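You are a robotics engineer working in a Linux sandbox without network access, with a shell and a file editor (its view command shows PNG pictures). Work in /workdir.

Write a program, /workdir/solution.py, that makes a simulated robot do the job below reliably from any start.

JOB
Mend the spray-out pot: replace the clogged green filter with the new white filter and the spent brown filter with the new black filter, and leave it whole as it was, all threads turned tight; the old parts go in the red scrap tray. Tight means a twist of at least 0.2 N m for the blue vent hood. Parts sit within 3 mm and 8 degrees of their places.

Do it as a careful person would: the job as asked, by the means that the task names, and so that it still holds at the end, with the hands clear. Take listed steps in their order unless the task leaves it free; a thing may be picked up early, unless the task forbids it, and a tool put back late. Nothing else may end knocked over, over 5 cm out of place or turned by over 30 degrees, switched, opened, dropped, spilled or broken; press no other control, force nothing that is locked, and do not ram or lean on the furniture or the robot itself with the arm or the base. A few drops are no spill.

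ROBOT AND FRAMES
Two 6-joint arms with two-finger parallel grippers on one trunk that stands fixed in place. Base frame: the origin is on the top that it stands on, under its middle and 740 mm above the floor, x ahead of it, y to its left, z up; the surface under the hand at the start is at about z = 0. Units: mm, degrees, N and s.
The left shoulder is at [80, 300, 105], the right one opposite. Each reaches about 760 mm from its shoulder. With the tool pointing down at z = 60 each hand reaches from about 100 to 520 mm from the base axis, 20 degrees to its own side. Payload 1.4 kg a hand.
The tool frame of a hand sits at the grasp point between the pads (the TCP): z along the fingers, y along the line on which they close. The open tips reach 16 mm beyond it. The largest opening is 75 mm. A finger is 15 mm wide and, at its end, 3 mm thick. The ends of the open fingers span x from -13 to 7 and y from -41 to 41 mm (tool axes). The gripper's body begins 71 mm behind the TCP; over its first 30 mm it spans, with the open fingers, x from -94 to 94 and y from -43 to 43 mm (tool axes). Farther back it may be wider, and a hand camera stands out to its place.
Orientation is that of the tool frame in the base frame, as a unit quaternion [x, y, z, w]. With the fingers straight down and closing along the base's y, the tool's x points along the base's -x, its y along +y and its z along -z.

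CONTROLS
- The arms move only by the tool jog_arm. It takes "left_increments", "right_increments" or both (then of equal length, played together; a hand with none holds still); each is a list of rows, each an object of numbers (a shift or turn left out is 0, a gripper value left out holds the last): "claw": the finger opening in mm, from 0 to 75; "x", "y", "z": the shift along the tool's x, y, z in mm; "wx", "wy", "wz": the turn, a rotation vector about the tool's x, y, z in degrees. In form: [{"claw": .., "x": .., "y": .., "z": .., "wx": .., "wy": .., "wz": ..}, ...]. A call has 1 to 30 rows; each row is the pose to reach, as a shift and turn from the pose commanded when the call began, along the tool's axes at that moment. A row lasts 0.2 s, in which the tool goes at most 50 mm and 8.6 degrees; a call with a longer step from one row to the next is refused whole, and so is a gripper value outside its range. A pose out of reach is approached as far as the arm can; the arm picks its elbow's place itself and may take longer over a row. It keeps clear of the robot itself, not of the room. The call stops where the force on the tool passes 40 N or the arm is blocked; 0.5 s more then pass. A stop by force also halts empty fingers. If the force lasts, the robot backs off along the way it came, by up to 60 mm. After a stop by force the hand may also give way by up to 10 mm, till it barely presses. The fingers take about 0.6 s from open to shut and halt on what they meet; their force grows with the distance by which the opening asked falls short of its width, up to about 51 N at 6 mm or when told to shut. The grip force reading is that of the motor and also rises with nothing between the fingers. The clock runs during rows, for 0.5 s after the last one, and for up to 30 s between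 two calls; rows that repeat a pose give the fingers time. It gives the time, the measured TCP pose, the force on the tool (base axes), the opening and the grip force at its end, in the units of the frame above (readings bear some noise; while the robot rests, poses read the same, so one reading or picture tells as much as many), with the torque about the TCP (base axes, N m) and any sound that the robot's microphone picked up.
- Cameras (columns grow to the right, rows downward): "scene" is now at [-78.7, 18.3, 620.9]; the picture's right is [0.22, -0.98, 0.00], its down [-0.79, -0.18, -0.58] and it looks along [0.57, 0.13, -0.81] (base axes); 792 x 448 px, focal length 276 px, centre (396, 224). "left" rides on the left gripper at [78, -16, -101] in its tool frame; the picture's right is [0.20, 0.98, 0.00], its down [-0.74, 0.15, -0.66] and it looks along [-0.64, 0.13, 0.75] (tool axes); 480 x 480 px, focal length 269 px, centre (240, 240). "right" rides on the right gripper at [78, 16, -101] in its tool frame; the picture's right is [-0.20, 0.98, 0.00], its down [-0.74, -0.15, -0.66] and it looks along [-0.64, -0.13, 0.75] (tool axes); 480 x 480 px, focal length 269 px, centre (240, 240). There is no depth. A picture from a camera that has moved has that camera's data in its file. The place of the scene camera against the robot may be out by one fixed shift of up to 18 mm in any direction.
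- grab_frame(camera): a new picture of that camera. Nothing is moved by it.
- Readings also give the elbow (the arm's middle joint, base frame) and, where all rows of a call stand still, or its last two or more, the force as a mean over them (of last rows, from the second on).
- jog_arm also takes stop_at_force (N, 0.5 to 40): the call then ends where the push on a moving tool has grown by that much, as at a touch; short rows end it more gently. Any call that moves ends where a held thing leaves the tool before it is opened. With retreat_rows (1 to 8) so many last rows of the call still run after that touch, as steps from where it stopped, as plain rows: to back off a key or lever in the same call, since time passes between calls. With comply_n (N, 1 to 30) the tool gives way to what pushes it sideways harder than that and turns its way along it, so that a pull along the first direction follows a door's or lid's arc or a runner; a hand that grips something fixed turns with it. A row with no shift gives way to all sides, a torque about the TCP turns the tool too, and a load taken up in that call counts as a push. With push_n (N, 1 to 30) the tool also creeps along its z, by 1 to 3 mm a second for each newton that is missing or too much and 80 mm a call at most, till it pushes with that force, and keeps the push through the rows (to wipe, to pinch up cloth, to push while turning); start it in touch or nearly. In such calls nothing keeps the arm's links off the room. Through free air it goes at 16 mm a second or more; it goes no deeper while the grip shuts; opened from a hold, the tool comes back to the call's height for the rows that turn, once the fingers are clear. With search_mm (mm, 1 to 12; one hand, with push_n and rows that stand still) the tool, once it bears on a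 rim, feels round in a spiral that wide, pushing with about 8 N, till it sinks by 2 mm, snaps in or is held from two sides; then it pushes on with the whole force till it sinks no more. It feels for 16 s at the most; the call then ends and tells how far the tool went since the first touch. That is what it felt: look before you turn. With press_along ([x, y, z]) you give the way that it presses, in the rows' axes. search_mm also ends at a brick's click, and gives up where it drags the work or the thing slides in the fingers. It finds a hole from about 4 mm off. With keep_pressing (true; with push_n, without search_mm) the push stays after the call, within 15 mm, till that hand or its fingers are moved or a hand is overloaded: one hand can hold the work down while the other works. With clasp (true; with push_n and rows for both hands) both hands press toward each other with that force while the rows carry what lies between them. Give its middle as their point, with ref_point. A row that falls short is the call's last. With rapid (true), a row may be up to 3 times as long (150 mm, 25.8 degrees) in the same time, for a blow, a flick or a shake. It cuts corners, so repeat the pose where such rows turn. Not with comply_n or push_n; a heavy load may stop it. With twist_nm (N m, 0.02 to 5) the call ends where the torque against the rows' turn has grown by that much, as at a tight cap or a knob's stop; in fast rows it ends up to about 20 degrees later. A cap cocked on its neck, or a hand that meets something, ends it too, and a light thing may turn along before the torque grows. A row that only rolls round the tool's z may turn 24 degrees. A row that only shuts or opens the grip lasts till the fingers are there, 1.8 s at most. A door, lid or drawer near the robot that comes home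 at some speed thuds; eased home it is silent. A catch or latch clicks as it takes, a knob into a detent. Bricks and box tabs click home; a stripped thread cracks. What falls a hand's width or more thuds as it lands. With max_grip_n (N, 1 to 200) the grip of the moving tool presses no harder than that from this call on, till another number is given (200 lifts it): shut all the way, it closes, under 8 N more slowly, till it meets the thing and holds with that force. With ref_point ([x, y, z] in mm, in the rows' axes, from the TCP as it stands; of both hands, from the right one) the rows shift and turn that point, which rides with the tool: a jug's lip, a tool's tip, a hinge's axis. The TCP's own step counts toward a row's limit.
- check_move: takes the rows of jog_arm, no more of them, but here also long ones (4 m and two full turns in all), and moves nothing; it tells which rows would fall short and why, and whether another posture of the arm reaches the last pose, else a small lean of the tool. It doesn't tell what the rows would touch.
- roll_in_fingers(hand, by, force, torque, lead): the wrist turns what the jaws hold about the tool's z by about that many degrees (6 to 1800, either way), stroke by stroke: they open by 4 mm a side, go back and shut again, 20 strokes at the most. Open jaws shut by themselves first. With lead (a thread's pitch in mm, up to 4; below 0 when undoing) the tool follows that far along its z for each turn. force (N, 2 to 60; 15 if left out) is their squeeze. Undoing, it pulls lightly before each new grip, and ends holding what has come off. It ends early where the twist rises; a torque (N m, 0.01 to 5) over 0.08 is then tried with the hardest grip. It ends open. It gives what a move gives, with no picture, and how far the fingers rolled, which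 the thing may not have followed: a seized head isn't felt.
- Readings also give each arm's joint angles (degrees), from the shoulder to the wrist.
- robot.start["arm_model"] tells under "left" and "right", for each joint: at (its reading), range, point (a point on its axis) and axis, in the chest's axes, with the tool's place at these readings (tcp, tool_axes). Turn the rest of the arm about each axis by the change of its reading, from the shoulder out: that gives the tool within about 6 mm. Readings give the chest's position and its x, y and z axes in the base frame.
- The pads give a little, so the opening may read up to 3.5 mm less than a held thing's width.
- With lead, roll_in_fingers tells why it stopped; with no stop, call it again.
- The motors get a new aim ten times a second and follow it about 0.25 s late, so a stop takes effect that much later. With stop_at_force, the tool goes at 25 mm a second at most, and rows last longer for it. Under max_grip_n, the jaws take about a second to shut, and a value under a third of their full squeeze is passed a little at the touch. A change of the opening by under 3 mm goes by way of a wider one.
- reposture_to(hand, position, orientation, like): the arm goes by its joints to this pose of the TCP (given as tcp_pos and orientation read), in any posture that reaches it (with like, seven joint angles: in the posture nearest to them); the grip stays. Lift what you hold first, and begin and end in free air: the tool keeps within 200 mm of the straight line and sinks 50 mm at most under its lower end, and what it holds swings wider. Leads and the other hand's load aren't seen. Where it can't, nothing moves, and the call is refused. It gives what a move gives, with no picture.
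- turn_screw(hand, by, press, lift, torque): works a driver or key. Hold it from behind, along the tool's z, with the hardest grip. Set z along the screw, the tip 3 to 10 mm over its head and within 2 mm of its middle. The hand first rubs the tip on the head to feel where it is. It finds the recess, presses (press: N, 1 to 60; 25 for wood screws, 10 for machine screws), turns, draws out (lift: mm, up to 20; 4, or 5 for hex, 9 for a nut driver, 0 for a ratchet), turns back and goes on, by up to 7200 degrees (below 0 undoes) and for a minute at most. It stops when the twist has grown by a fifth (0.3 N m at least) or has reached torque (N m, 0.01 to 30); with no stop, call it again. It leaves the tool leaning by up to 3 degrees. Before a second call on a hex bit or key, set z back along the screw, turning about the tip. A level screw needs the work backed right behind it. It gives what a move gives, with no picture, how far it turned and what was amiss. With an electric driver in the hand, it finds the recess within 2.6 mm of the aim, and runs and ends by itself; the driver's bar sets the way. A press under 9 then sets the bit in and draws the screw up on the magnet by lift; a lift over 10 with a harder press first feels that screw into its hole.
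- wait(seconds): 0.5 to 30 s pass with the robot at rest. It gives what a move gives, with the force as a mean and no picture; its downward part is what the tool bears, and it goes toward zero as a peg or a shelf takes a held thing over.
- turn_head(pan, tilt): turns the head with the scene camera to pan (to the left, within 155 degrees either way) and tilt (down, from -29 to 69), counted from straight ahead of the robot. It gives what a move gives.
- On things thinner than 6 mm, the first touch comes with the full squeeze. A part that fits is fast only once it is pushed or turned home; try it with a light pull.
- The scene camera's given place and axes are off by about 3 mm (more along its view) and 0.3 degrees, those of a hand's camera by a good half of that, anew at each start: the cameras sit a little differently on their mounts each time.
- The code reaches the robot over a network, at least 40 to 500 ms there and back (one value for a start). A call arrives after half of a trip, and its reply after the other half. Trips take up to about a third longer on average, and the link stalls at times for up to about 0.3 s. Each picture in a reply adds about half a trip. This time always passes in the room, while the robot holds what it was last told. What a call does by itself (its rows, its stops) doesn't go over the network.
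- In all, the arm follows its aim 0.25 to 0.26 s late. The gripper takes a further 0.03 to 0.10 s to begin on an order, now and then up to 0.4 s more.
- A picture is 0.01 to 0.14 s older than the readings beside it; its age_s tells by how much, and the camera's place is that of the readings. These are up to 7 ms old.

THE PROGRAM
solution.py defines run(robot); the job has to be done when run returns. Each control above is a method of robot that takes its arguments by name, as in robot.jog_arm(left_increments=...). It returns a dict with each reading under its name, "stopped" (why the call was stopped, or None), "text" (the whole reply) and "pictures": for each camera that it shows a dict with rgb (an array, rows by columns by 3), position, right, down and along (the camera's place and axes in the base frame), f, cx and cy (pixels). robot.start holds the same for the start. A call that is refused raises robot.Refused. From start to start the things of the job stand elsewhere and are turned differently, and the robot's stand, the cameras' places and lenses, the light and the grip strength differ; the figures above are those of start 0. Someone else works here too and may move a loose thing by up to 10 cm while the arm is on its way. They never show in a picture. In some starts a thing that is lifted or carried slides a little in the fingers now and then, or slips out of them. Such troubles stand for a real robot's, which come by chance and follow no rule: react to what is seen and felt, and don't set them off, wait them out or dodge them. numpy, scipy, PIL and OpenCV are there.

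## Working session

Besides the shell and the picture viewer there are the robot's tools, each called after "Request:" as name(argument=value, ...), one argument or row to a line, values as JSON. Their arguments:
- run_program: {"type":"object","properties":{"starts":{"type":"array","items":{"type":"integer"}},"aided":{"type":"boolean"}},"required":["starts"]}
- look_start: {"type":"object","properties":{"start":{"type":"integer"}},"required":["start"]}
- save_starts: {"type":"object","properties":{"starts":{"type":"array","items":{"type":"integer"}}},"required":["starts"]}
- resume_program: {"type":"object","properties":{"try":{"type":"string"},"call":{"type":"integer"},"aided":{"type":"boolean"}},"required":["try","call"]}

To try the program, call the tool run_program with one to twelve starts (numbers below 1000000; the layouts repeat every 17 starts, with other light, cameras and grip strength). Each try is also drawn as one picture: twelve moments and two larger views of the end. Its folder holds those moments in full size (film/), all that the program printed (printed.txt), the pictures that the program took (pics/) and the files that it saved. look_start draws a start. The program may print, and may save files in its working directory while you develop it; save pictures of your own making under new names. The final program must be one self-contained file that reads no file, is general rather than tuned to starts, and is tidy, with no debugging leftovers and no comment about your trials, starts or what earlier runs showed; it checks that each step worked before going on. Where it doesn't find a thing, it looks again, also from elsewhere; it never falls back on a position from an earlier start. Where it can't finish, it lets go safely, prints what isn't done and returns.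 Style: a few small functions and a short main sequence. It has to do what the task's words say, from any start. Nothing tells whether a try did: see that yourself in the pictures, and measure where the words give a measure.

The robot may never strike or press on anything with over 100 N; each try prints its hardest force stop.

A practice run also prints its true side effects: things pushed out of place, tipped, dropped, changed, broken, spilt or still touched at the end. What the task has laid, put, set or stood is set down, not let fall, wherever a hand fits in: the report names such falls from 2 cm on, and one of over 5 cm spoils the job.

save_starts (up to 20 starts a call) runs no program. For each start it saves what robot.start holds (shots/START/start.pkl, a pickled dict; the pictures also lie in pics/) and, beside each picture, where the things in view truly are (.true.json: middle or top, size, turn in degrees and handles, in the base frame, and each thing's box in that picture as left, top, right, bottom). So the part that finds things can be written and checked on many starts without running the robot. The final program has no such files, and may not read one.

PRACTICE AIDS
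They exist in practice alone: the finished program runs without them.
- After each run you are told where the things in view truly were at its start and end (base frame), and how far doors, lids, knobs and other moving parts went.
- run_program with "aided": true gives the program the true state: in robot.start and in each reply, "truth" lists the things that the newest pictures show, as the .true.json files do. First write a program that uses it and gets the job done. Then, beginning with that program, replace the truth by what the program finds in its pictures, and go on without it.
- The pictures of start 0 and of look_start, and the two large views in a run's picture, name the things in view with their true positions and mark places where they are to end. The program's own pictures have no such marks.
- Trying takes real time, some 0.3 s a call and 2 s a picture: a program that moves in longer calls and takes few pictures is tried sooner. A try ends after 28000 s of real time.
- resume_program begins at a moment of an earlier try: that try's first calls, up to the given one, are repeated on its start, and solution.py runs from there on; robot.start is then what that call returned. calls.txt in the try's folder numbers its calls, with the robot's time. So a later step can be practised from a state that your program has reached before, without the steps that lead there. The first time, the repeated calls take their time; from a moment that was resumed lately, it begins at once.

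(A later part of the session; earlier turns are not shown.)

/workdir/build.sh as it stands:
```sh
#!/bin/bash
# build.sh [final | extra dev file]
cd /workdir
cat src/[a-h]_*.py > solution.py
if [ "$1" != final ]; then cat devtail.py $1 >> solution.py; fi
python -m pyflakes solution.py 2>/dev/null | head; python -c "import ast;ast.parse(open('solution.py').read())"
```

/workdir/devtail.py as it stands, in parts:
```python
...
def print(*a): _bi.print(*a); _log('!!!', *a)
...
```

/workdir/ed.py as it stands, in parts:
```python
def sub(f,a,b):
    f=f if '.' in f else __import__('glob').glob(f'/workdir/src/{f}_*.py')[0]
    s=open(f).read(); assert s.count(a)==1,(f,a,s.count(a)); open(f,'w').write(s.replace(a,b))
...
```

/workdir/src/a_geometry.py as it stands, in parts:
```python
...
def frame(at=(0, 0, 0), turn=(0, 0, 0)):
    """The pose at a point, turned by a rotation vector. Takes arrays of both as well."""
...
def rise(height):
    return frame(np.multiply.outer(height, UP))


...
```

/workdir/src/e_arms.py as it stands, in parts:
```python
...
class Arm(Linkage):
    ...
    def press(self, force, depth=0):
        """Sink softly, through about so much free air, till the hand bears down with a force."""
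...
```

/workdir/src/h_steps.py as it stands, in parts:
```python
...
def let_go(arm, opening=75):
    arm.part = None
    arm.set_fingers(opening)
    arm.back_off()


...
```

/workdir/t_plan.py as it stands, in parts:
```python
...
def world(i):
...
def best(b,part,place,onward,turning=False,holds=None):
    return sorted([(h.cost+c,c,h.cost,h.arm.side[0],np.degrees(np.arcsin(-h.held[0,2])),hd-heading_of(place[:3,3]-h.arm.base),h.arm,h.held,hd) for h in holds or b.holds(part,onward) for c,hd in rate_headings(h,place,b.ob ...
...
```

```bash
cd /workdir; cat src/h_*.py; cat devtail.py exp11.py t_plan.py ll.sh lo.sh
```

```text
# ---------------------------------------------------------------- steps

UNDO, DO_UP = 1, -1
PUSH = 13  # keeps the pot from turning along with the hood
FREE_STROKES = 8  # the thread has two turns
TIGHT = 0.5  # as read, with the friction of the joints in it
TIP = 35  # the lean of the hand to either side in tipping the hood over
RETRIES = np.array([(0, 0, 0), (0, 0, 0), (2.5, 0, 0), (-2.5, 0, 0), (0, 2.5, 0), (0, -2.5, 0)])


def survey(bench):
    """Draw both hands back and note where everything is."""
    for _ in range(2):
        view = bench.head_view()
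        for thing in (bench.leaflet, bench.pot, bench.tray, bench.board, bench.white, bench.black):
            bench.sees(thing, view)
        bench.park(*bench.arms)
    bench.locate(bench.tray, bench.white, bench.black)
    if bench.leaflet.pose is not None:  # it stands along the back of the table
        for arm in bench.arms:
            arm.outward = -arm.sign * bench.leaflet.pose[:3, 1]


def reach_over(bench, part, holds, thing, place, turning=False):
    """Bring a hand above place(), till a look at the thing from there confirms it. Returns arm and heading."""
    for attempt in range(5):
        arm, heading = bench.approach(part, place(), holds, turning, rough=attempt == 0)
        if not bench.sees(thing, arm.view()):
            bench.find(thing)
            continue
        if thing is bench.pot:
            arm.calibrate(thing)
        down = way_down(place(), heading, arm.held, turning)
        cramped = tightness(arm, arm.joints(down), arm.gap, bench.obstacles(arm, part)).max() > 1.5
        if apart(arm.pose, down[0]) < 30 and (attempt or not cramped) and arm.can_follow(down):
            arm.ceiling = down[0, 2, 3]
            return arm, heading
    raise Cramped(f'no hand can get at the {thing.name}')


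def close_in(arm, thing, place, heading, height, tolerance):
    """Move and look by turns, till the hand is truly so high above place()."""
    for _ in range(3):
        aimed = place()
        stopped = arm.move(rise(height) @ tool_for(aimed, heading, arm.held))
        if not thing.see(arm.view(), CLOSE) or apart(aimed, place()) > 15:
            raise Trouble(f'the {thing.name} is not where it was')
        miss = apart(arm.pose, rise(height) @ tool_for(place(), heading, arm.held))
        if stopped or miss < tolerance:
            break
    if miss > tolerance + 5:
        raise Trouble(f'the hand does not come to the {thing.name}')


def reach_round(bench, part, holds, thing, place, turning=False):
    """Set open fingers round a part at place(), going by the look of a thing. Returns arm and heading."""
    arm, heading = reach_over(bench, part, holds, thing, place, turning)
    close_in(arm, thing, place, heading, 20, 6)
    close_in(arm, thing, place, heading, 0, 3)
    return arm, heading


def get_at(bench, part, onward=None):
    """Set open fingers round a part that is to go to an onward place. Returns arm and heading."""
    source = bench.pot if bench.pot.holds(part) else part
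    screwed = source is bench.pot and part is bench.hood
    return reach_round(bench, part, list(bench.holds(part, onward)), source, lambda: part.pose, screwed)


def grip(arm, part):
    arm.set_fingers(0, max_grip_n=part.squeeze)
    if abs(arm.gap - 2 * part.radius + 1) > 5:
        raise Trouble(f'the fingers did not close on the {part.name}')


def let_go(arm, opening=75):
    arm.part = None
    arm.set_fingers(opening)
    arm.back_off()


def progress(arm, path):
    return norm(path[:, :3, :3] - arm.pose[:3, :3], axis=(1, 2)).argmin()


def strokes(bench, arm, heading, way):
    """Grip the hood again and again, and yield the path of each stroke."""
    hood, angles = bench.hood, heading + way * STROKE * np.array([0, 0.5, -0.5])
    seen = []
    for before, angle in zip([heading, *angles], angles):
        arm.follow(tool_for(hood.pose, np.linspace(before, angle, 100), arm.held))
        if not hood.see(arm.view(), CLOSE):
            raise Trouble('the hood is not where it was')
        seen.append([*hood.pose[:3, 3], *turn_of(unspun(hood.pose))])
    # The hood seems to move as the hand goes round it, so the stroke follows a curve through the three looks.
    sweep = np.linspace(angles[2], angles[1], 101)
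    curve = np.vander(sweep, 3) @ np.polyfit(angles, seen, 2)
    path = frame(curve[:, :3], curve[:, 3:]) @ spin(sweep) @ inv(arm.held)
    while True:
        close_in(arm, hood, lambda: hood.pose, sweep[0], 0, 2.5)
        path = frame(tool_for(hood.pose, sweep[0], arm.held)[:3, 3] - path[0, :3, 3]) @ path
        grip(arm, hood)
        yield path
        arm.set_fingers(hood.opening)
        arm.follow(path[progress(arm, path) + 1::-1])


def turn_briskly(arm, path, **options):
    arm.press(PUSH)
    return arm.follow(path, turn_pace=4, **arm.pressing(PUSH), **options)


def turn_tight(arm, path):
    """Do the rest of a stroke in small steps, and read the twist after each. Returns whether it is tight."""
    arm.press(PUSH)
    marks = path[progress(arm, path)::4]
    for step in inv(marks[:-1]) @ marks[1:]:
        arm.send(np.array([arm.pose @ step] * 3), **arm.pressing(PUSH))
        if arm.reply[arm.side + '_ft_torque'][2] >= TIGHT:
            return True
    return False


def unscrew(bench):
    """Turn the hood back by well over its two turns, and lift it a little to see that the pot stays."""
    pot, hood = bench.pot, bench.hood
    arm, heading = get_at(bench, hood)
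    paths = strokes(bench, arm, heading, UNDO)
    for path in islice(paths, FREE_STROKES + 1):
        turn_briskly(arm, path)
    arm.follow(next(paths)[:51])
    pot.see(arm.view(), CLOSE)
    stood = pot.pose
    pot.parts.remove(hood)
    arm.take(hood, arm.pose @ arm.held)
    arm.move(rise(25) @ arm.pose, 5)
    if not pot.see(arm.view(), CLOSE) or apart(pot.pose, stood) > 12:
        arm.press(4, 25)
        arm.part = None
        pot.parts.append(hood)
        raise Trouble('the hood is still on its thread')


def draw_out(bench, part):
    """Set shut fingers on a part that lies too close to something, and slide it to where there is most room."""
    hooks = [Hold(arm, in_hand(part.height, lean, sideways), 0)
             for arm, lean, sideways in product(bench.arms, (-15, 0, 15), (-45, -30, -15, 15, 30, 45))]
    arm, heading = reach_over(bench, part, hooks, part, lambda: part.pose)
    close_in(arm, part, lambda: part.pose, heading, 20, 3)
    arm.move(tool_for(part.pose @ rise(3), heading, arm.held))
    arm.press(3, 6)

    def cost(shift):
        joints, load = arm.joints(shift @ arm.pose[None]), part.room(arm.held)
        return (tightness(arm, joints, 0, bench.obstacles(arm, part), load)[0]
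                + bench.grip_cost(part, shift @ frame(part.pose[:3, 3])))

    shift = min(frame(45 * circle(12)), key=cost)
    arm.follow(between(arm.pose, shift @ arm.pose), 3, **arm.pressing(3))
    part.pose = shift @ part.pose
    arm.back_off()


def pick_up(bench, part, onward):
    try:
        arm, _ = get_at(bench, part, onward)
    except Cramped:
        if bench.pot.holds(part):
            raise
        draw_out(bench, part)
        arm, _ = get_at(bench, part, onward)
    grip(arm, part)
    centred = arm.pose @ arm.held
    arm.take(part, rise(part.pose[2, 3] - centred[2, 3]) @ centred)
    bench.lose(part)
    arm.back_off()
    return arm


def put_on_post(bench, arm, part, heading):
    """Aim from just above the post and let the part sink; if it catches, lift it and aim again."""
    pot = bench.pot
    top = POST_HEIGHT - (pot.seat(part) - pot.pose)[2, 3]
    for offset in apply(spin(heading), RETRIES):
        def place():
            return frame(offset) @ pot.seat(part)

        close_in(arm, pot, place, heading, top + 20, 8)
        close_in(arm, pot, place, heading, top + 9, 4)
        arm.move(tool_for(place() @ rise(top + 4), heading, arm.held))
        arm.press(4, top + 4)
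        if (arm.pose @ arm.held)[2, 3] < pot.seat(part)[2, 3] + 6:
            return pot.parts.append(part)
    raise Trouble(f'the {part.name} does not go onto the pot')


def lower(arm, place, heading):
    arm.move(rise(30) @ tool_for(frame(place[:3, 3]), heading, arm.held))
    arm.press(4, 50)


def put_down(bench, arm, goal):
    part = arm.part
    _, heading = reach_over(bench, part, [Hold(arm, arm.held, part.opening)], goal, lambda: goal.seat(part))
    if goal is bench.pot:
        put_on_post(bench, arm, part, heading)
    else:
        lower(arm, goal.seat(part), heading)
    part.pose = arm.pose @ arm.held
    let_go(arm, 2 * part.radius + 10)
    view = arm.view()
    if not (part.see(view, CLOSE) and goal.see(view, CLOSE) and goal.holds(part)):
        bench.lose(part)
        raise Trouble(f'the {part.name} has not stayed in its place')


def tip_over(bench, hood):
    """Grip the fallen hood with the hand leaning one way, and set it down with the hand leaning the other way."""
    upward = hood.flip if hood.pose[2, 2] < -0.7 else frame()
    tilt = angle_between((hood.pose @ upward)[:3, 2], UP)
    holds = [Hold(arm, in_hand(hood.height / 2, way * (tilt - TIP)), hood.opening) for arm in bench.arms for way in (1, -1)]
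    arm, _ = reach_round(bench, hood, holds, hood, lambda: hood.pose @ upward)
    grip(arm, hood)
    arm.take(hood, arm.pose @ in_hand(hood.height / 2, np.copysign(TIP, arm.held[0, 2] * (TIP - tilt))))
    bench.lose(hood)
    arm.back_off()
    spot = bench.free_spot(arm).pose
    _, heading = bench.approach(hood, spot, [Hold(arm, arm.held, hood.opening)])
    lower(arm, spot, heading)
    let_go(arm)


def bring(bench, part, goal):
    """Take a part to the pot or the tray."""
    bench.locate(part, goal)
    if not goal.holds(part):
        put_down(bench, pick_up(bench, part, goal.seat(part)), goal)


def scrap(bench, part):
    bring(bench, part, bench.tray)
    bench.tray.keep_clear_of(part)


def take_off_hood(bench):
    bench.locate(bench.hood)
    if bench.pot.holds(bench.hood):
        unscrew(bench)
        free_hands(bench)


def stand_up(bench, hood):
    for _ in range(4):
        bench.locate(hood)
        if hood.pose[2, 2] > 0.7:
            return
        tip_over(bench, hood)
    raise Trouble('the hood does not stand up')


def screw_on(bench):
    """Put the hood on, turn it till it is tight, and see that it has gone down to its seat."""
    hood, pot = bench.hood, bench.pot
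    stand_up(bench, hood)
    bring(bench, hood, pot)
    arm, heading = get_at(bench, hood)
    paths = enumerate(islice(strokes(bench, arm, heading, DO_UP), FREE_STROKES + 6))
    tight = any((count >= FREE_STROKES or turn_briskly(arm, path, twist_nm=0.4)) and turn_tight(arm, path)
                for count, path in paths)
    arm.set_fingers(hood.opening)
    close_in(arm, pot, lambda: hood.pose, heading, 0, 6)
    arm.back_off()
    if not tight or (inv(pot.pose) @ hood.pose)[2, 3] > HOOD_SEAT + 3.5:
        take_off_hood(bench)
        raise Trouble('the hood does not run down its thread')


def free_hands(bench):
    """Set down what a hand holds, and get the fingers clear."""
    for arm in bench.arms:
        if arm.part:
            arm.back_off()
            put_down(bench, arm, bench.free_spot(arm))
        elif not arm.parked:
            let_go(arm, 75 if arm.gap > 5 else 0)


def clear_away(bench):
    free_hands(bench)
    bench.park(*bench.arms)


def persist(bench, step, *arguments):
    """Try a step till it works, each time with the hands held differently."""
    for attempt in range(7):
        try:
            if attempt:
                free_hands(bench)
            step(bench, *arguments)
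            return True
        except (Trouble, bench.robot.Refused) as trouble:
            print(trouble)
            bench.failures += [arm.pose for arm in bench.arms]
    return False


def run(robot):
    bench = Bench(robot)
    steps = [('find the things', survey),
             ('take the hood off', take_off_hood),
             ('scrap the brown filter', scrap, bench.brown),
             ('scrap the green filter', scrap, bench.green),
             ('fit the white filter', bring, bench.white, bench.pot),
             ('fit the black filter', bring, bench.black, bench.pot),
             ('screw the hood on tight', screw_on)]
    while steps and persist(bench, *steps[0][1:]):
        steps.pop(0)
    persist(bench, clear_away)
    print('Not done: ' + ', '.join(step[0] for step in steps) if steps else 'The pot is mended.')


# ================= DEV TAIL =================
import sys as _sys, time as _time, pickle as _pickle, os as _os, builtins as _bi, traceback as _tb
_sys.path.insert(0, '/workdir')
from dv import overlay as _overlay
np.set_printoptions(precision=1, suppress=True, linewidth=220)
_L = open('log.txt', 'w'); _T0 = _time.time(); _N = {'call': 0, 'view': -1, 'truth': {}}
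_os.makedirs('ov', exist_ok=True)
def _log(*a): _bi.print(*a, file=_L, flush=True)
def print(*a): _bi.print(*a); _log('!!!', *a)
def _wrap(owner, name, after=None, before=None):
    f = owner[name] if isinstance(owner, dict) else getattr(owner, name)
    def g(*a, **k):
        if before: before(*a, **k)
        r = f(*a, **k)
        if after: after(r, *a, **k)
        return r
    if isinstance(owner, dict): owner[name] = g
    else: setattr(owner, name, g)
class _Robot:
    def __init__(s, r): s.r = r; s.start = r.start; s.Refused = r.Refused
    def __getattr__(s, n):
        f = getattr(s.r, n)
        def g(**k):
            _N['call'] += 1; r = f(**k); _N['text'] = r.get('text')
            for t in r.get('truth') or []: _N['truth'][t['name']] = t
            return r
        return g
def _pp(p): return 'None' if p is None else f"{p[:3,3]} t{turn_of(unspun(p))[:2]} h{heading_of(p[:,0]):.0f}"
def _sent(arm, poses, claws, o, r):
    R = arm.reply; h = arm.side
    _log(f"  #{_N['call']} t{R['t']:.0f} {h[0]} n{len(poses)} claw={claws} { {k:v for k,v in o.items() if k!='press_along'} or ''} p{arm.pose[:3,3]} e{arm.pose[:3,3]-poses[-1][:3,3]} r{turn_of(arm.pose@inv(poses[-1]))} F{R[h+'_wrist_force']} T{R[h+'_ft_torque']} g{arm.gap}", R['stopped'] or r or '')
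    extra = [l for l in R['text'].split('\n') if not l.startswith(('t:', 'left_', 'right_', 'chest', 'head pan', 'truth', 'left joints', 'right joints', 'stopped in')) and l.strip()]
    if extra: _log('      TEXT', ' | '.join(extra)[:400])
    if r == 'fell short' or R['stopped']: _log('      STOP', r, R['stopped'])
_send = Arm.send
def _send2(arm, poses, claw=None, **o):
    r = None
    try: r = _send(arm, poses, claw, **o); return r
    finally: _sent(arm, poses, claw, o, r)
Arm.send = _send2
def _checked(r, arm, poses):
    if not r: _log(f"    check {arm.side} no: {poses[-1][:3,3]} lean {angle_between(poses[-1][:3,2], -UP):.0f} rel {(heading_of(-poses[-1][:,0]) - heading_of(poses[-1][:3,3]-arm.base) + 180) % 360 - 180:.0f} n{len(poses)}", _N['text'][_N['text'].find('(row'):][:90])
_wrap(Arm, 'can_follow', _checked)
_wrap(Arm, 'calibrate', lambda r, arm, pot: _log(f"    slack {arm.side} {arm.slack} pot {_pp(pot.pose)}"))
def _viewed(r, v, pic, shift=np.eye(4)):
    _N['view'] += 1; v.n = _N['view']; v.items = []; v.txt = f'{v.n} '; v.pic = pic; v.shift = shift
_wrap(View, '__init__', _viewed)
_TN = {'hood': 'blue vent hood', 'pot': 'spray-out pot', 'green filter': 'clogged green filter', 'brown filter': 'spent brown filter', 'scrap tray': 'red scrap tray'}
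def _note(v, th, pose, m, tag=''):
    t = _N['truth'].get(_TN.get(th.name, th.name)); e = ''
    if t and 'centre' in t: e = f"true {t['centre']} yaw {t['yaw']} tilt {t['tilt']}"
    if isinstance(th, Filter) and pose is not None: e += f" tones {np.round(100*th.tones_at(v,pose))} rim {100*th.tones_at(v,pose,22)[0]:.0f}"
    _log(f"    v{v.n} #{_N['call']} {tag}{th.name} m={m:.2f} {_pp(pose)} {e}")
    sh = None if isinstance(th, Pot) else getattr(th, 'shape', None)
    if isinstance(th, Pot): sh = HOODED_POT if th.holds(th.hood) else th.shape
    if isinstance(th, Leaflet): sh = LEAFLET
    if isinstance(th, Tray): sh = Shape(lines=chain([(85,70,20),(-85,70,20),(-85,-70,20),(85,-70,20),(85,70,20)], ANY))
    if sh is not None and pose is not None: v.items.append((sh, pose))
    v.txt += f"{tag}{th.name[:5]} {m:.2f} "
    cv2.imwrite(f'ov/{v.n:03d}.jpg', _overlay(v, v.items, 2, text=v.txt), [cv2.IMWRITE_JPEG_QUALITY, 85])
    _pickle.dump(dict(pic=v.pic, shift=v.shift, free=np.packbits(v.free), items=[p for _, p in v.items], txt=v.txt, truth=dict(_N['truth'])), open(f'ov/{v.n:03d}.pkl', 'wb'))
def _bo(r, scored):
    if isinstance(r[1], np.ndarray): _N['m'] = r[0]; _N['p'] = r[1]
_wrap(globals(), 'best_of', _bo)
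_depth = [0]
def _see(cls):
    f = cls.__dict__['see']
    def g(s, v, radius):
        _N['m'] = -1; _depth[0] += 1
        try: r = f(s, v, radius)
        finally: _depth[0] -= 1
        if not (cls is Thing and isinstance(s, Pot)): _note(v, s, s.pose if r else None, _N['m'], '' if r else 'NO ')
        return r
    cls.see = g
for _c in (Thing, Pot, Tray, Board): _see(_c)
def _near(r, s, v, pose, radius):
    if _depth[0] == 0 and r[1] is not None: _note(v, s, r[1] if r[1] is not None else _N['p'], r[0], 'held ')
for _c in (Filter, Hood): _wrap(_c, 'near', _near)
_wrap(Arm, 'take', lambda r, arm, part, pose: _log(f"    held {part.name} at {apply(arm.held, part.grip_height*UP)-GRIP_POINT} lean {angle_between(arm.held[:3,2],-UP):.1f} side {arm.held[1,2]*57.3:.1f}"))
for _n in [n for n in ('survey','draw_out','tip_over','bring','pick_up','put_down','put_on_post','screw_on','unscrew','free_hands','take_off_hood') if n in globals()]:
    _wrap(globals(), _n, before=lambda *a, _n=_n, **k: _log(f"== {_n} {[x.name for x in a if hasattr(x,'name')]} #{_N['call']} real {_time.time()-_T0:.0f}s cpu {_time.process_time():.0f}s"))
_wrap(Bench, 'approach', lambda r, b, part, place, *a, **k: _log(f"   approach {r[0].side} lean {np.degrees(np.arctan2(-r[0].held[0,2],-r[0].held[2,2])):.0f} side {np.degrees(np.arcsin(r[0].held[1,2])):.0f} heading {r[1]:.0f} rel {r[1] - heading_of(place[:3,3] - r[0].base):.0f} to {place[:3,3]}"))
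_run = run
def run(robot):
    try: globals().get('dev_run', _run)(_Robot(robot))
    except Exception: _log(_tb.format_exc()); raise
    _log(f"end real {_time.time()-_T0:.0f}s cpu {_time.process_time():.0f}s")
def _resumed(robot, on_pot, base=None):
    """a bench for a resumed try"""
    s = dict(robot.wait(seconds=0.5)); s['pictures'] = {c: robot.grab_frame(camera=c)['pictures'][c] for c in ('left', 'right', 'scene')}
    robot.start = s
    b = Bench(robot)
    if base is not None:
        class _R: start = _pickle.load(open(f'/workdir/shots/{base}/start.pkl', 'rb'))
        for a in b.arms: a.camera_shift = Arm(_R, a.side).camera_shift
    b.pot.parts = [getattr(b, n) for n in on_pot]
    return b
def dev_run(robot):
    b=_resumed(robot,['white'],base=10)
    b.hood.pose=None
    survey(b)
    for st in ((bring,b.black,b.pot),(screw_on,),(clear_away,)): print(persist(b,*st))
from dv import *
load('a-h',globals())
class R: pass
def world(i):
    s,T=start(i); r=R(); r.start=s; b=Bench(r)
    def tp(n,dz,yaw=0): t=T[n]; return frame(np.array(t['centre'])+dz*UP,(t['yaw']+yaw)*UP)
    b.hood.pose=tp('blue vent hood',-23)
    b.pot.pose=frame(b.hood.pose[:3,3]+8*UP,T['spray-out pot']['yaw']*UP)
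    b.leaflet.pose=tp('spray-out pot leaflet',-133,90)@frame((-96,0,0))
    b.tray.pose=tp('red scrap tray',-11)
    for n in ('white','black'): getattr(b,n).pose=tp(n+' filter',-8) if n+' filter' in T else frame((243,460,0))
    if 'filter board' in T: b.board.pose=tp('filter board',2)
    for arm in b.arms: arm.outward=-arm.sign*b.leaflet.pose[:3,1]
    return b,s
def best(b,part,place,onward,turning=False,holds=None):
    return sorted([(h.cost+c,c,h.cost,h.arm.side[0],np.degrees(np.arcsin(-h.held[0,2])),hd-heading_of(place[:3,3]-h.arm.base),h.arm,h.held,hd) for h in holds or b.holds(part,onward) for c,hd in rate_headings(h,place,b.obstacles(h.arm,part),turning)],key=lambda x:x[0])
if __name__=='__main__':
  for i in range(17):
    b,s=world(i); o=f'{i:2d}'; t=time.time()
    def show(n,ch): return f' | {n} '+('%.1f+%.1f %s %.0f %.0f'%ch[0][1:6] if ch else 'NONE')
    ch=best(b,b.hood,b.hood.pose,None,True); o+=show('hood',ch)
    a,h,hd=ch[0][6:]; a.part,a.held=b.hood,h; a.pose=way_down(b.hood.pose,hd,h,False)[0]; b.other(a).pose=b.other(a).raised()
    b.head_view=lambda: View(s['pictures']['scene'])
    b.park=lambda *x: print('PARK',end=' ')
    sp=b.free_spot(a); o+=f' spot {sp.pose[:2,3]}'; b.hood.pose=sp.pose; a.part=None; b.pot.parts=[]
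    o+=show('green',best(b,b.green,b.pot.pose,b.tray.pose@frame((36,0,4))))
    o+=show('white',best(b,b.white,b.white.pose,b.pot.pose))
    o+=show('black',best(b,b.black,b.black.pose,b.pot.pose@rise(16)))
    print(o,'%.0fs'%(time.time()-t))
#!/bin/bash
# ll.sh run [width]: compact log with calls
cat /workdir/runs/$1*/log.txt | sed -E 's/ true \[/ T[/; s/\.0([],])/\1/g; s/ +/ /g; s/claw=None//; s/ real.*//; s/ filter//; s/ r\[[^]]*\]//; s/\[ /[/g; s/, /,/g; s/.push_n./P/' | cut -c1-${2:-130}
#!/bin/bash
# lo.sh run : compact log without calls
grep -v '^  #' /workdir/runs/$1*/log.txt | sed -E 's/ true \[/ T[/; s/\.0([],])/\1/g; s/ +/ /g; s/ real.*//; s/ filter//' | cut -c1-${2:-130}
```

```bash
cd /workdir; export OMP_NUM_THREADS=1 OPENBLAS_NUM_THREADS=1; timeout 550 python t_plan.py; grep -n "lean" exp7.py exp9.py; cat ed.py
```

```text
 0 | hood 0.2+0.0 r 20 0 spot [140. -80.] | green 0.2+0.1 r 20 0 | white 0.1+0.4 l 20 0 | black 0.1+0.4 l 20 15 4s
 1 | hood 0.4+0.0 r 20 0 spot [ 180. -100.] | green 0.5+0.1 r 20 15 | white 0.2+0.5 l 20 0 | black 0.2+0.5 l 20 0 4s
 2 | hood 1.5+0.0 l 16 -15 spot [300.  40.] | green 0.6+0.2 r 24 0 | white 0.2+0.4 l 16 0 | black 0.1+0.7 l 16 30 2s
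 3 | hood 0.1+0.0 r 20 0 spot [120. 100.] | green 0.1+0.3 r 20 0 | white 0.1+0.3 l 20 -30 | black 0.2+0.3 l 20 0 2s
 4 | hood 0.3+0.0 r 20 0 spot [120. -80.] | green 0.3+0.2 r 20 0 | white 0.3+0.4 r 24 -45 | black 0.1+0.7 l 24 15 4s
 5 | hood 0.3+0.0 r 20 0 spot [ 220. -120.] | green 0.3+0.1 r 20 0 | white 0.2+0.3 r 20 0 | black 0.2+1.3 l 32 0 5s
 6 | hood 0.0+0.0 r 20 0 spot [100.  80.] | green 0.0+0.1 r 20 0 | white 0.2+0.7 l 24 -45 | black 0.6+0.1 r 16 30 3s
 7 | hood 0.2+0.0 r 20 0 spot [120. -80.] | green 0.2+0.2 r 16 0 | white 0.2+0.3 l 16 0 | black 0.2+0.3 l 20 0 3s
 8 | hood 0.2+0.0 r 20 0 spot [120. -80.] | green 0.2+0.2 r 20 0 | white 0.4+0.4 l 20 0 | black 0.2+0.4 l 20 30 3s
 9 | hood 0.2+0.0 r 20 0 spot [100. -80.] | green 0.2+0.1 r 20 0 | white 0.2+0.2 l 20 0 | black 0.3+0.2 l 20 -60 2s
10 | hood 0.3+0.0 r 20 0 spot [ 180. -100.] | green 0.3+0.1 r 20 0 | white 0.2+0.5 l 20 45 | black 0.9+0.8 l 20 45 5s
11 | hood 0.1+0.0 r 20 0 spot [100.  80.] | green 0.1+0.1 r 20 0 | white 0.2+0.3 l 20 0 | black 0.5+0.3 l 16 60 2s
12 | hood 0.1+0.0 r 20 0 spot [340.  20.] | green 0.1+0.2 r 20 15 | white 0.1+0.6 l 20 0 | black 0.5+0.1 r 20 0 3s
13 | hood 0.1+0.0 r 20 0 spot [ 100. -120.] | green 0.2+0.2 r 20 15 | white 0.3+0.4 l 16 30 | black 0.3+4.5 l -16 45 3s
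14 | hood 0.4+0.0 l 20 0 spot [120.  80.] | green 0.5+0.3 r 20 15 | white 0.3+0.4 l 20 0 | black 0.1+0.4 l 20 0 5s
15 | hood 0.1+0.0 r 20 0 spot [100. 100.] | green 0.1+0.1 r 20 0 | white 0.3+0.8 l 32 -15 | black 0.2+0.4 l 20 0 3s
16 | hood 0.1+0.0 r 20 0 spot [ 100. -120.] | green 0.1+0.3 r 20 0 | white 0.4+0.1 r 20 0 | black 4.2+4.0 l 0 45 2s
exp9.py:5:    lean = rng.choice([-1, 1]) * 30
exp9.py:20:    b.lean = 34
exp9.py:21:    def mess1(b): b.lean = 34; b.locate(b.hood); _topple(b, rng, True)
def sub(f,a,b):
    f=f if '.' in f else __import__('glob').glob(f'/workdir/src/{f}_*.py')[0]
    s=open(f).read(); assert s.count(a)==1,(f,a,s.count(a)); open(f,'w').write(s.replace(a,b))
def subr(f,a,z,b):
    f=f if '.' in f else __import__('glob').glob(f'/workdir/src/{f}_*.py')[0]
    s=open(f).read(); i=s.index(a); j=s.index(z,i) if z else len(s); open(f,'w').write(s[:i]+b+s[j:])
```

```bash
cd /workdir; export OMP_NUM_THREADS=1 OPENBLAS_NUM_THREADS=1; cat > t_tmp.py <<'E'
from t_plan import *
for i in (13,16,10,5,15):
  for board in (1,0):
    b,s=world(i)
    if not board: b.board.pose=None
    b.pot.parts=[]; b.hood.pose=frame((100,-120,0)); b.white.pose=None
    ch=best(b,b.black,b.black.pose,b.pot.pose@rise(16))
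    print(i,board,b.black.pose[:3,3],['%.1f+%.1f %s %.0f %.0f'%c[1:6] for c in ch[:5]])
E
python t_tmp.py; ./lo.sh 031_start404 150 | grep -E "approach|==|!!!" | head -40
```

```text
13 1 [153. 256.   0.] ['0.3+4.5 l -16 45', '0.4+4.5 l -16 60', '0.5+4.5 l -24 45', '0.5+4.5 l -24 60', '0.9+4.5 l -8 60']
13 0 [153. 256.   0.] ['0.3+4.5 l -16 45', '0.4+4.5 l -16 60', '0.5+4.5 l -24 45', '0.5+4.5 l -24 60', '0.9+4.5 l -8 60']
16 1 [127. 208.   5.] ['4.2+4.0 l 0 45']
16 0 [127. 208.   5.] ['2.8+4.0 l 0 45', '5.5+3.2 l 12 60', '5.3+3.5 l 6 60', '5.5+3.5 l 6 45']
10 1 [364. 150.   7.] ['0.9+0.8 l 20 45', '1.3+0.6 l 24 45', '0.7+1.2 l 36 -45', '1.0+0.9 l 32 -90', '0.7+1.2 l 36 -60']
10 0 [364. 150.   7.] ['0.7+0.9 l 32 -75', '0.9+0.8 l 20 45', '0.8+0.9 l 32 -90', '0.6+1.2 l 36 -60', '0.6+1.2 l 36 -75']
5 1 [382. 321.   0.] ['0.2+1.3 l 32 0', '0.2+1.3 l 32 -15', '0.2+1.3 l 32 15', '0.2+1.3 l 32 -30', '0.2+1.3 l 32 30']
5 0 [382. 321.   0.] ['0.2+1.3 l 32 0', '0.2+1.3 l 32 -15', '0.2+1.3 l 32 15', '0.2+1.3 l 32 -30', '0.2+1.3 l 32 30']
15 1 [382. 216.   0.] ['0.2+0.4 l 20 0', '0.2+0.4 l 20 -15', '0.2+0.4 l 20 15', '0.2+0.4 l 24 0', '0.2+0.4 l 24 -15']
15 0 [382. 216.   0.] ['0.2+0.4 l 20 0', '0.2+0.4 l 20 -15', '0.2+0.4 l 20 15', '0.2+0.4 l 24 0', '0.2+0.4 l 24 -15']
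== survey [] #0
== take_off_hood [] #4
== unscrew [] #4
 approach right lean 20 side 0 heading 55 rel 0 to [234.3 -48.4 107.6]
== free_hands [] #88
== put_down ['free spot'] #90
 approach right lean 20 side 0 heading 139 rel 60 to [ 100. -100. 0.]
== bring ['brown', 'scrap tray'] #100
== pick_up ['brown'] #100
 approach right lean 20 side 0 heading 54 rel 0 to [236.6 -57.7 123. ]
== put_down ['scrap tray'] #111
 approach right lean 20 side -0 heading 35 rel 15 to [ 291.3 -214.2 4. ]
== bring ['green', 'scrap tray'] #121
== pick_up ['green'] #121
 approach right lean 20 side 0 heading 69 rel 15 to [237.5 -57.8 105.9]
== put_down ['scrap tray'] #132
 approach right lean 20 side -0 heading 47 rel 45 to [ 278.7 -290.8 4. ]
== bring ['white', 'pot'] #142
== pick_up ['white'] #142
 approach left lean 20 side 0 heading 31 rel 15 to [416.9 402.4 -2.8]
== put_down ['pot'] #154
 approach left lean 20 side -0 heading -79 rel -15 to [238.6 -58.3 106.3]
== put_on_post ['white'] #158
== bring ['black', 'pot'] #167
== pick_up ['black'] #167
 approach left lean -16 side 0 heading 23 rel 45 to [156.2 261.5 4.6]
== put_down ['pot'] #178
!!! there is no room for a hand with the black
== free_hands [] #178
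== put_down ['free spot'] #179
 approach left lean -16 side -0 heading -21 rel 45 to [140. 120. 0.]
== bring ['black', 'pot'] #189
== pick_up ['black'] #189
 approach left lean 20 side 0 heading -36 rel 30 to [137.7 122.4 -0.5]
== put_down ['pot'] #200
 approach left lean 20 side -0 heading -64 rel 0 to [231.2 -52.7 122.4]
== put_on_post ['black'] #204
== screw_on [] #213
== bring ['hood', 'pot'] #213
== pick_up ['hood'] #213
```

```bash
cd /workdir; python - <<'E'
from ed import *
sub('h','''def persist(bench''','''def empty_hands(bench):
    """The last resort: lower what a hand still holds till it rests on something, and let go."""
    for arm in bench.arms:
        if arm.part:
            arm.press(4, 250)
            let_go(arm)


def persist(bench''')
sub('h','''    persist(bench, clear_away)
''','''    if not persist(bench, clear_away):
        persist(bench, empty_hands)
''')
E
./build.sh exp11.py
```

```text
(no output)
```

Request:
resume_program(
  try="025_start350",
  call=183,
)

```text
start 350: the program ran to its end; ended at 831 s after 205 calls; force stops 0; side effects: none; picture: runs/033_start350/film.png
truly, at the start (base frame, mm): spray-out pot middle [323.0, -2.0, 71.0], turned -97.0 degrees; white filter middle [180.0, 211.0, 8.0], turned -132.0 degrees; black filter middle [364.0, 150.0, 15.0], turned 94.0 degrees; blue vent hood middle [318.0, -39.0, 121.0], turned -97.0 degrees; scrap tray top [311.0, -246.0, 4.0], turned -68.0 degrees; filter board middle [310.0, 239.0, 7.0], turned -94.0 degrees; red scrap tray middle [311.0, -246.0, 11.0], turned -68.0 degrees; red bead middle [318.0, -458.0, 7.0], turned -89.0 degrees; spray-out pot leaflet middle [530.0, -30.0, 133.0], turned -93.0 degrees
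truly, at the end (base frame, mm): spray-out pot middle [326.0, 20.0, 71.0], turned -105.0 degrees; white filter middle [316.0, -16.0, 114.0], turned 163.0 degrees; black filter middle [316.0, -15.0, 130.0], turned -97.0 degrees; blue vent hood middle [317.0, -16.0, 121.0], turned 28.0 degrees; clogged green filter middle [297.0, -214.0, 12.0], turned -171.0 degrees; spent brown filter middle [326.0, -287.0, 12.0], turned -172.0 degrees; scrap tray top [311.0, -247.0, 4.0], turned -68.0 degrees; red scrap tray middle [311.0, -247.0, 11.0], turned -68.0 degrees; filter board middle [310.0, 239.0, 7.0], turned -94.0 degrees; red bead middle [318.0, -458.0, 7.0], turned -89.0 degrees; spray-out pot leaflet middle [530.0, -30.0, 133.0], turned -93.0 degrees
there is no room for a hand with the black filter
True
True
True
```

```bash
cd /workdir; ./lo.sh 033 150 | grep -vE "check| v[0-9]" | head -50; ./build.sh
```

```text
== survey [] #4
== bring ['black', 'pot'] #8
== pick_up ['black'] #8
== draw_out ['black'] #8
 approach left lean 0 side -45 heading 7 rel 45 to [356.8 68.8 9.2]
 approach left lean -15 side -45 heading 21 rel 60 to [346. 67.2 -1. ]
 approach left lean 36 side 0 heading -78 rel -45 to [344.1 113.6 1.1]
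!!! there is no room for a hand with the black
== free_hands [] #27
== bring ['black', 'pot'] #28
== pick_up ['black'] #28
== draw_out ['black'] #28
 approach left lean 15 side -45 heading -19 rel 15 to [349.1 106.9 0.6]
 approach left lean 15 side -45 heading -3 rel 30 to [361.5 107.2 2. ]
 approach right lean 20 side 0 heading 75 rel 15 to [303.4 128.3 1.8]
 approach left lean 32 side 0 heading -32 rel 0 to [299. 152.6 10.4]
 approach right lean 16 side 0 heading 75 rel 15 to [307.6 123.3 0.6]
 approach left lean 28 side 0 heading -32 rel 0 to [296.6 154.9 9.2]
 approach left lean 36 side 0 heading -66 rel -30 to [307.7 123.1 0.4]
 held black at [ 0.6 -0. 0.8] lean 36.0 side 0.0
== put_down ['pot'] #75
 approach left lean 36 side 0 heading -52 rel 0 to [327.5 -42.1 131. ]
 held black at [ 2.1 -1.2 -0.6] lean 36.1 side 0.3
 slack left [-0. 0.4 0.4 0.4 0.6 -0.4] pot [311.7 -16. 106. ] t[ 0. -0.2] h-104
== put_on_post ['black'] #79
 held black at [ 2.9 -0.5 -0.2] lean 36.3 side 0.3
 held black at [ 2.4 -0.5 -0.2] lean 36.2 side 0.2
!!! True
== screw_on [] #88
== bring ['hood', 'pot'] #90
== pick_up ['hood'] #90
 approach right lean 20 side 0 heading 62 rel 0 to [169. -91.6 6.6]
 approach right lean 20 side 0 heading 69 rel 0 to [149.9 -59.7 12.3]
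 held hood at [-0.3 -0. -0.6] lean 20.0 side 0.0
== put_down ['pot'] #105
 approach right lean 20 side 0 heading 48 rel 0 to [312.5 -17.9 101.6]
 held hood at [ 2.2 3. -2.2] lean 19.7 side -0.3
 slack right [-0. 0.5 1.1 2.9 0.2 -0. ] pot [303. -7.1 105.2] t[ 0.6 -0.4] h-95
== put_on_post ['hood'] #109
 held hood at [ 1.8 3.1 -2. ] lean 19.7 side -0.3
 held hood at [ 2.4 3. -2.2] lean 19.8 side -0.4
 approach right lean 20 side 0 heading 50 rel 0 to [301.8 -7. 104.5]
 slack right [-0. 0.5 1.1 3.1 0. 0.1] pot [300.5 -7.2 106.2] t[ 0.1 -0.3] h-100
 STOP stopped in row 23 (right hand): the torque grew by the amount asked; the commanded pose is now the measured one stopped in row 23 (right hand): 
!!! True
== free_hands [] #203
!!! True
end
```

Request:
run_program(
  starts=[543,560,577,594,540,537],
)

```text
start 543: the program ran to its end; ended at 649 s after 334 calls; force stops 0; side effects: none; picture: runs/034_start543/film.png
truly, at the start (base frame, mm): spray-out pot middle [248.0, -90.0, 71.0], turned -68.0 degrees; white filter middle [168.0, 70.0, 17.0], turned 128.0 degrees; black filter middle [127.0, 208.0, 13.0], turned -162.0 degrees; blue vent hood middle [262.0, -125.0, 121.0], turned -68.0 degrees; scrap tray top [413.0, -321.0, 4.0], turned -81.0 degrees; red scrap tray middle [413.0, -321.0, 11.0], turned -81.0 degrees; red bead middle [619.0, -382.0, 7.0], turned -44.0 degrees; spray-out pot leaflet middle [439.0, 76.0, 133.0], turned -39.0 degrees; filter board middle [103.0, 110.0, 7.0], turned -48.0 degrees
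truly, at the end (base frame, mm): spray-out pot middle [248.0, -90.0, 71.0], turned -68.0 degrees; white filter middle [262.0, -125.0, 114.0], turned 124.0 degrees; black filter middle [262.0, -125.0, 130.0], turned 25.0 degrees; blue vent hood middle [262.0, -125.0, 121.0], turned 64.0 degrees; clogged green filter middle [408.0, -285.0, 12.0], turned -154.0 degrees; spent brown filter middle [420.0, -356.0, 12.0], turned -136.0 degrees; scrap tray top [413.0, -321.0, 4.0], turned -81.0 degrees; red scrap tray middle [413.0, -321.0, 11.0], turned -81.0 degrees; spray-out pot leaflet middle [446.0, 70.0, 133.0], turned -39.0 degrees; filter board middle [94.0, 92.0, 7.0], turned -43.0 degrees; red bead middle [619.0, -382.0, 7.0], turned -44.0 degrees
The pot is mended.

start 560: the program ran to its end; ended at 654 s after 321 calls; force stops 0; side effects: none; picture: runs/034_start560/film.png
truly, at the start (base frame, mm): spray-out pot middle [248.0, -90.0, 71.0], turned -68.0 degrees; white filter middle [168.0, 70.0, 17.0], turned 128.0 degrees; black filter middle [127.0, 208.0, 13.0], turned -162.0 degrees; blue vent hood middle [262.0, -125.0, 121.0], turned -68.0 degrees; scrap tray top [413.0, -321.0, 4.0], turned -81.0 degrees; red scrap tray middle [413.0, -321.0, 11.0], turned -81.0 degrees; red bead middle [619.0, -382.0, 7.0], turned -44.0 degrees; spray-out pot leaflet middle [438.0, 77.0, 133.0], turned -39.0 degrees; filter board middle [103.0, 110.0, 7.0], turned -48.0 degrees
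truly, at the end (base frame, mm): spray-out pot middle [248.0, -90.0, 71.0], turned -68.0 degrees; white filter middle [262.0, -125.0, 114.0], turned 97.0 degrees; black filter middle [262.0, -125.0, 130.0], turned 125.0 degrees; blue vent hood middle [262.0, -125.0, 121.0], turned 61.0 degrees; clogged green filter middle [406.0, -284.0, 12.0], turned -154.0 degrees; spent brown filter middle [421.0, -354.0, 12.0], turned -150.0 degrees; scrap tray top [413.0, -321.0, 4.0], turned -81.0 degrees; red scrap tray middle [413.0, -321.0, 11.0], turned -81.0 degrees; spray-out pot leaflet middle [438.0, 76.0, 133.0], turned -39.0 degrees; filter board middle [103.0, 110.0, 7.0], turned -48.0 degrees; red bead middle [619.0, -382.0, 7.0], turned -44.0 degrees
The pot is mended.

start 577: the simulator could not run this start; take another

start 594: the program ran to its end; ended at 984 s after 358 calls; force stops 0; side effects: none; picture: runs/034_start594/film.png
truly, at the start (base frame, mm): spray-out pot middle [248.0, -90.0, 71.0], turned -68.0 degrees; white filter middle [168.0, 70.0, 17.0], turned 128.0 degrees; black filter middle [127.0, 208.0, 13.0], turned -162.0 degrees; blue vent hood middle [262.0, -125.0, 121.0], turned -68.0 degrees; scrap tray top [413.0, -321.0, 4.0], turned -81.0 degrees; red scrap tray middle [413.0, -321.0, 11.0], turned -81.0 degrees; red bead middle [619.0, -382.0, 7.0], turned -44.0 degrees; spray-out pot leaflet middle [441.0, 76.0, 133.0], turned -39.0 degrees; filter board middle [103.0, 110.0, 7.0], turned -48.0 degrees
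truly, at the end (base frame, mm): spray-out pot middle [248.0, -90.0, 71.0], turned -67.0 degrees; white filter middle [262.0, -124.0, 114.0], turned 111.0 degrees; black filter middle [309.0, 195.0, 11.0], turned -166.0 degrees; blue vent hood middle [112.0, -123.0, 23.0], turned 66.0 degrees; clogged green filter middle [406.0, -284.0, 12.0], turned -155.0 degrees; spent brown filter middle [422.0, -356.0, 12.0], turned -136.0 degrees; scrap tray top [413.0, -321.0, 4.0], turned -81.0 degrees; red scrap tray middle [413.0, -321.0, 11.0], turned -81.0 degrees; brass key peg middle [124.0, -396.0, 11.0], turned -44.0 degrees; spray-out pot leaflet middle [441.0, 76.0, 133.0], turned -39.0 degrees; filter board middle [94.0, 90.0, 7.0], turned -42.0 degrees; red bead middle [619.0, -382.0, 7.0], turned -44.0 degrees
the black filter is nowhere to be seen
the black filter is nowhere to be seen
the black filter is nowhere to be seen
the black filter is nowhere to be seen
the black filter is nowhere to be seen
the black filter is nowhere to be seen
the black filter is nowhere to be seen
Not done: fit the black filter, screw the hood on tight

start 540: the program ran to its end; ended at 623 s after 334 calls; force stops 0; side effects: none; picture: runs/034_start540/film.png
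truly, at the start (base frame, mm): spray-out pot middle [201.0, -30.0, 71.0], turned -37.0 degrees; white filter middle [403.0, 388.0, 8.0], turned 49.0 degrees; black filter middle [153.0, 256.0, 8.0], turned -154.0 degrees; blue vent hood middle [231.0, -53.0, 121.0], turned -37.0 degrees; scrap tray top [280.0, -252.0, 4.0], turned -98.0 degrees; filter board middle [267.0, 227.0, 7.0], turned -97.0 degrees; red scrap tray middle [280.0, -252.0, 11.0], turned -98.0 degrees; red bead middle [318.0, -458.0, 7.0], turned -89.0 degrees; spray-out pot leaflet middle [508.0, 93.0, 133.0], turned -80.0 degrees
truly, at the end (base frame, mm): spray-out pot middle [202.0, -30.0, 71.0], turned -37.0 degrees; white filter middle [230.0, -53.0, 114.0], turned -57.0 degrees; black filter middle [231.0, -53.0, 130.0], turned 140.0 degrees; blue vent hood middle [231.0, -53.0, 121.0], turned 102.0 degrees; clogged green filter middle [275.0, -290.0, 12.0], turned -68.0 degrees; spent brown filter middle [283.0, -216.0, 12.0], turned -60.0 degrees; scrap tray top [280.0, -252.0, 4.0], turned -98.0 degrees; red scrap tray middle [280.0, -252.0, 11.0], turned -98.0 degrees; filter board middle [267.0, 227.0, 7.0], turned -97.0 degrees; red bead middle [318.0, -458.0, 7.0], turned -89.0 degrees; spray-out pot leaflet middle [508.0, 93.0, 133.0], turned -80.0 degrees; brass key peg middle [-42.0, -118.0, 11.0], turned -89.0 degrees
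there is no room for a hand with the black filter
The pot is mended.

start 537: the program ran to its end; ended at 606 s after 337 calls; force stops 0; side effects: none; picture: runs/034_start537/film.png
truly, at the start (base frame, mm): spray-out pot middle [323.0, -2.0, 71.0], turned -97.0 degrees; white filter middle [180.0, 211.0, 8.0], turned -132.0 degrees; black filter middle [364.0, 150.0, 15.0], turned 94.0 degrees; blue vent hood middle [318.0, -39.0, 121.0], turned -97.0 degrees; scrap tray top [311.0, -246.0, 4.0], turned -68.0 degrees; filter board middle [310.0, 239.0, 7.0], turned -94.0 degrees; red scrap tray middle [311.0, -246.0, 11.0], turned -68.0 degrees; red bead middle [318.0, -458.0, 7.0], turned -89.0 degrees; spray-out pot leaflet middle [530.0, -30.0, 133.0], turned -93.0 degrees
truly, at the end (base frame, mm): spray-out pot middle [323.0, -2.0, 71.0], turned -98.0 degrees; white filter middle [319.0, -39.0, 114.0], turned 164.0 degrees; black filter middle [319.0, -39.0, 130.0], turned 64.0 degrees; blue vent hood middle [318.0, -39.0, 121.0], turned 23.0 degrees; clogged green filter middle [295.0, -215.0, 12.0], turned -172.0 degrees; spent brown filter middle [330.0, -289.0, 12.0], turned -173.0 degrees; scrap tray top [311.0, -247.0, 4.0], turned -68.0 degrees; red scrap tray middle [311.0, -247.0, 11.0], turned -68.0 degrees; filter board middle [310.0, 239.0, 7.0], turned -94.0 degrees; red bead middle [318.0, -458.0, 7.0], turned -89.0 degrees; spray-out pot leaflet middle [530.0, -30.0, 133.0], turned -93.0 degrees
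there is no room for a hand with the black filter
The pot is mended.
```

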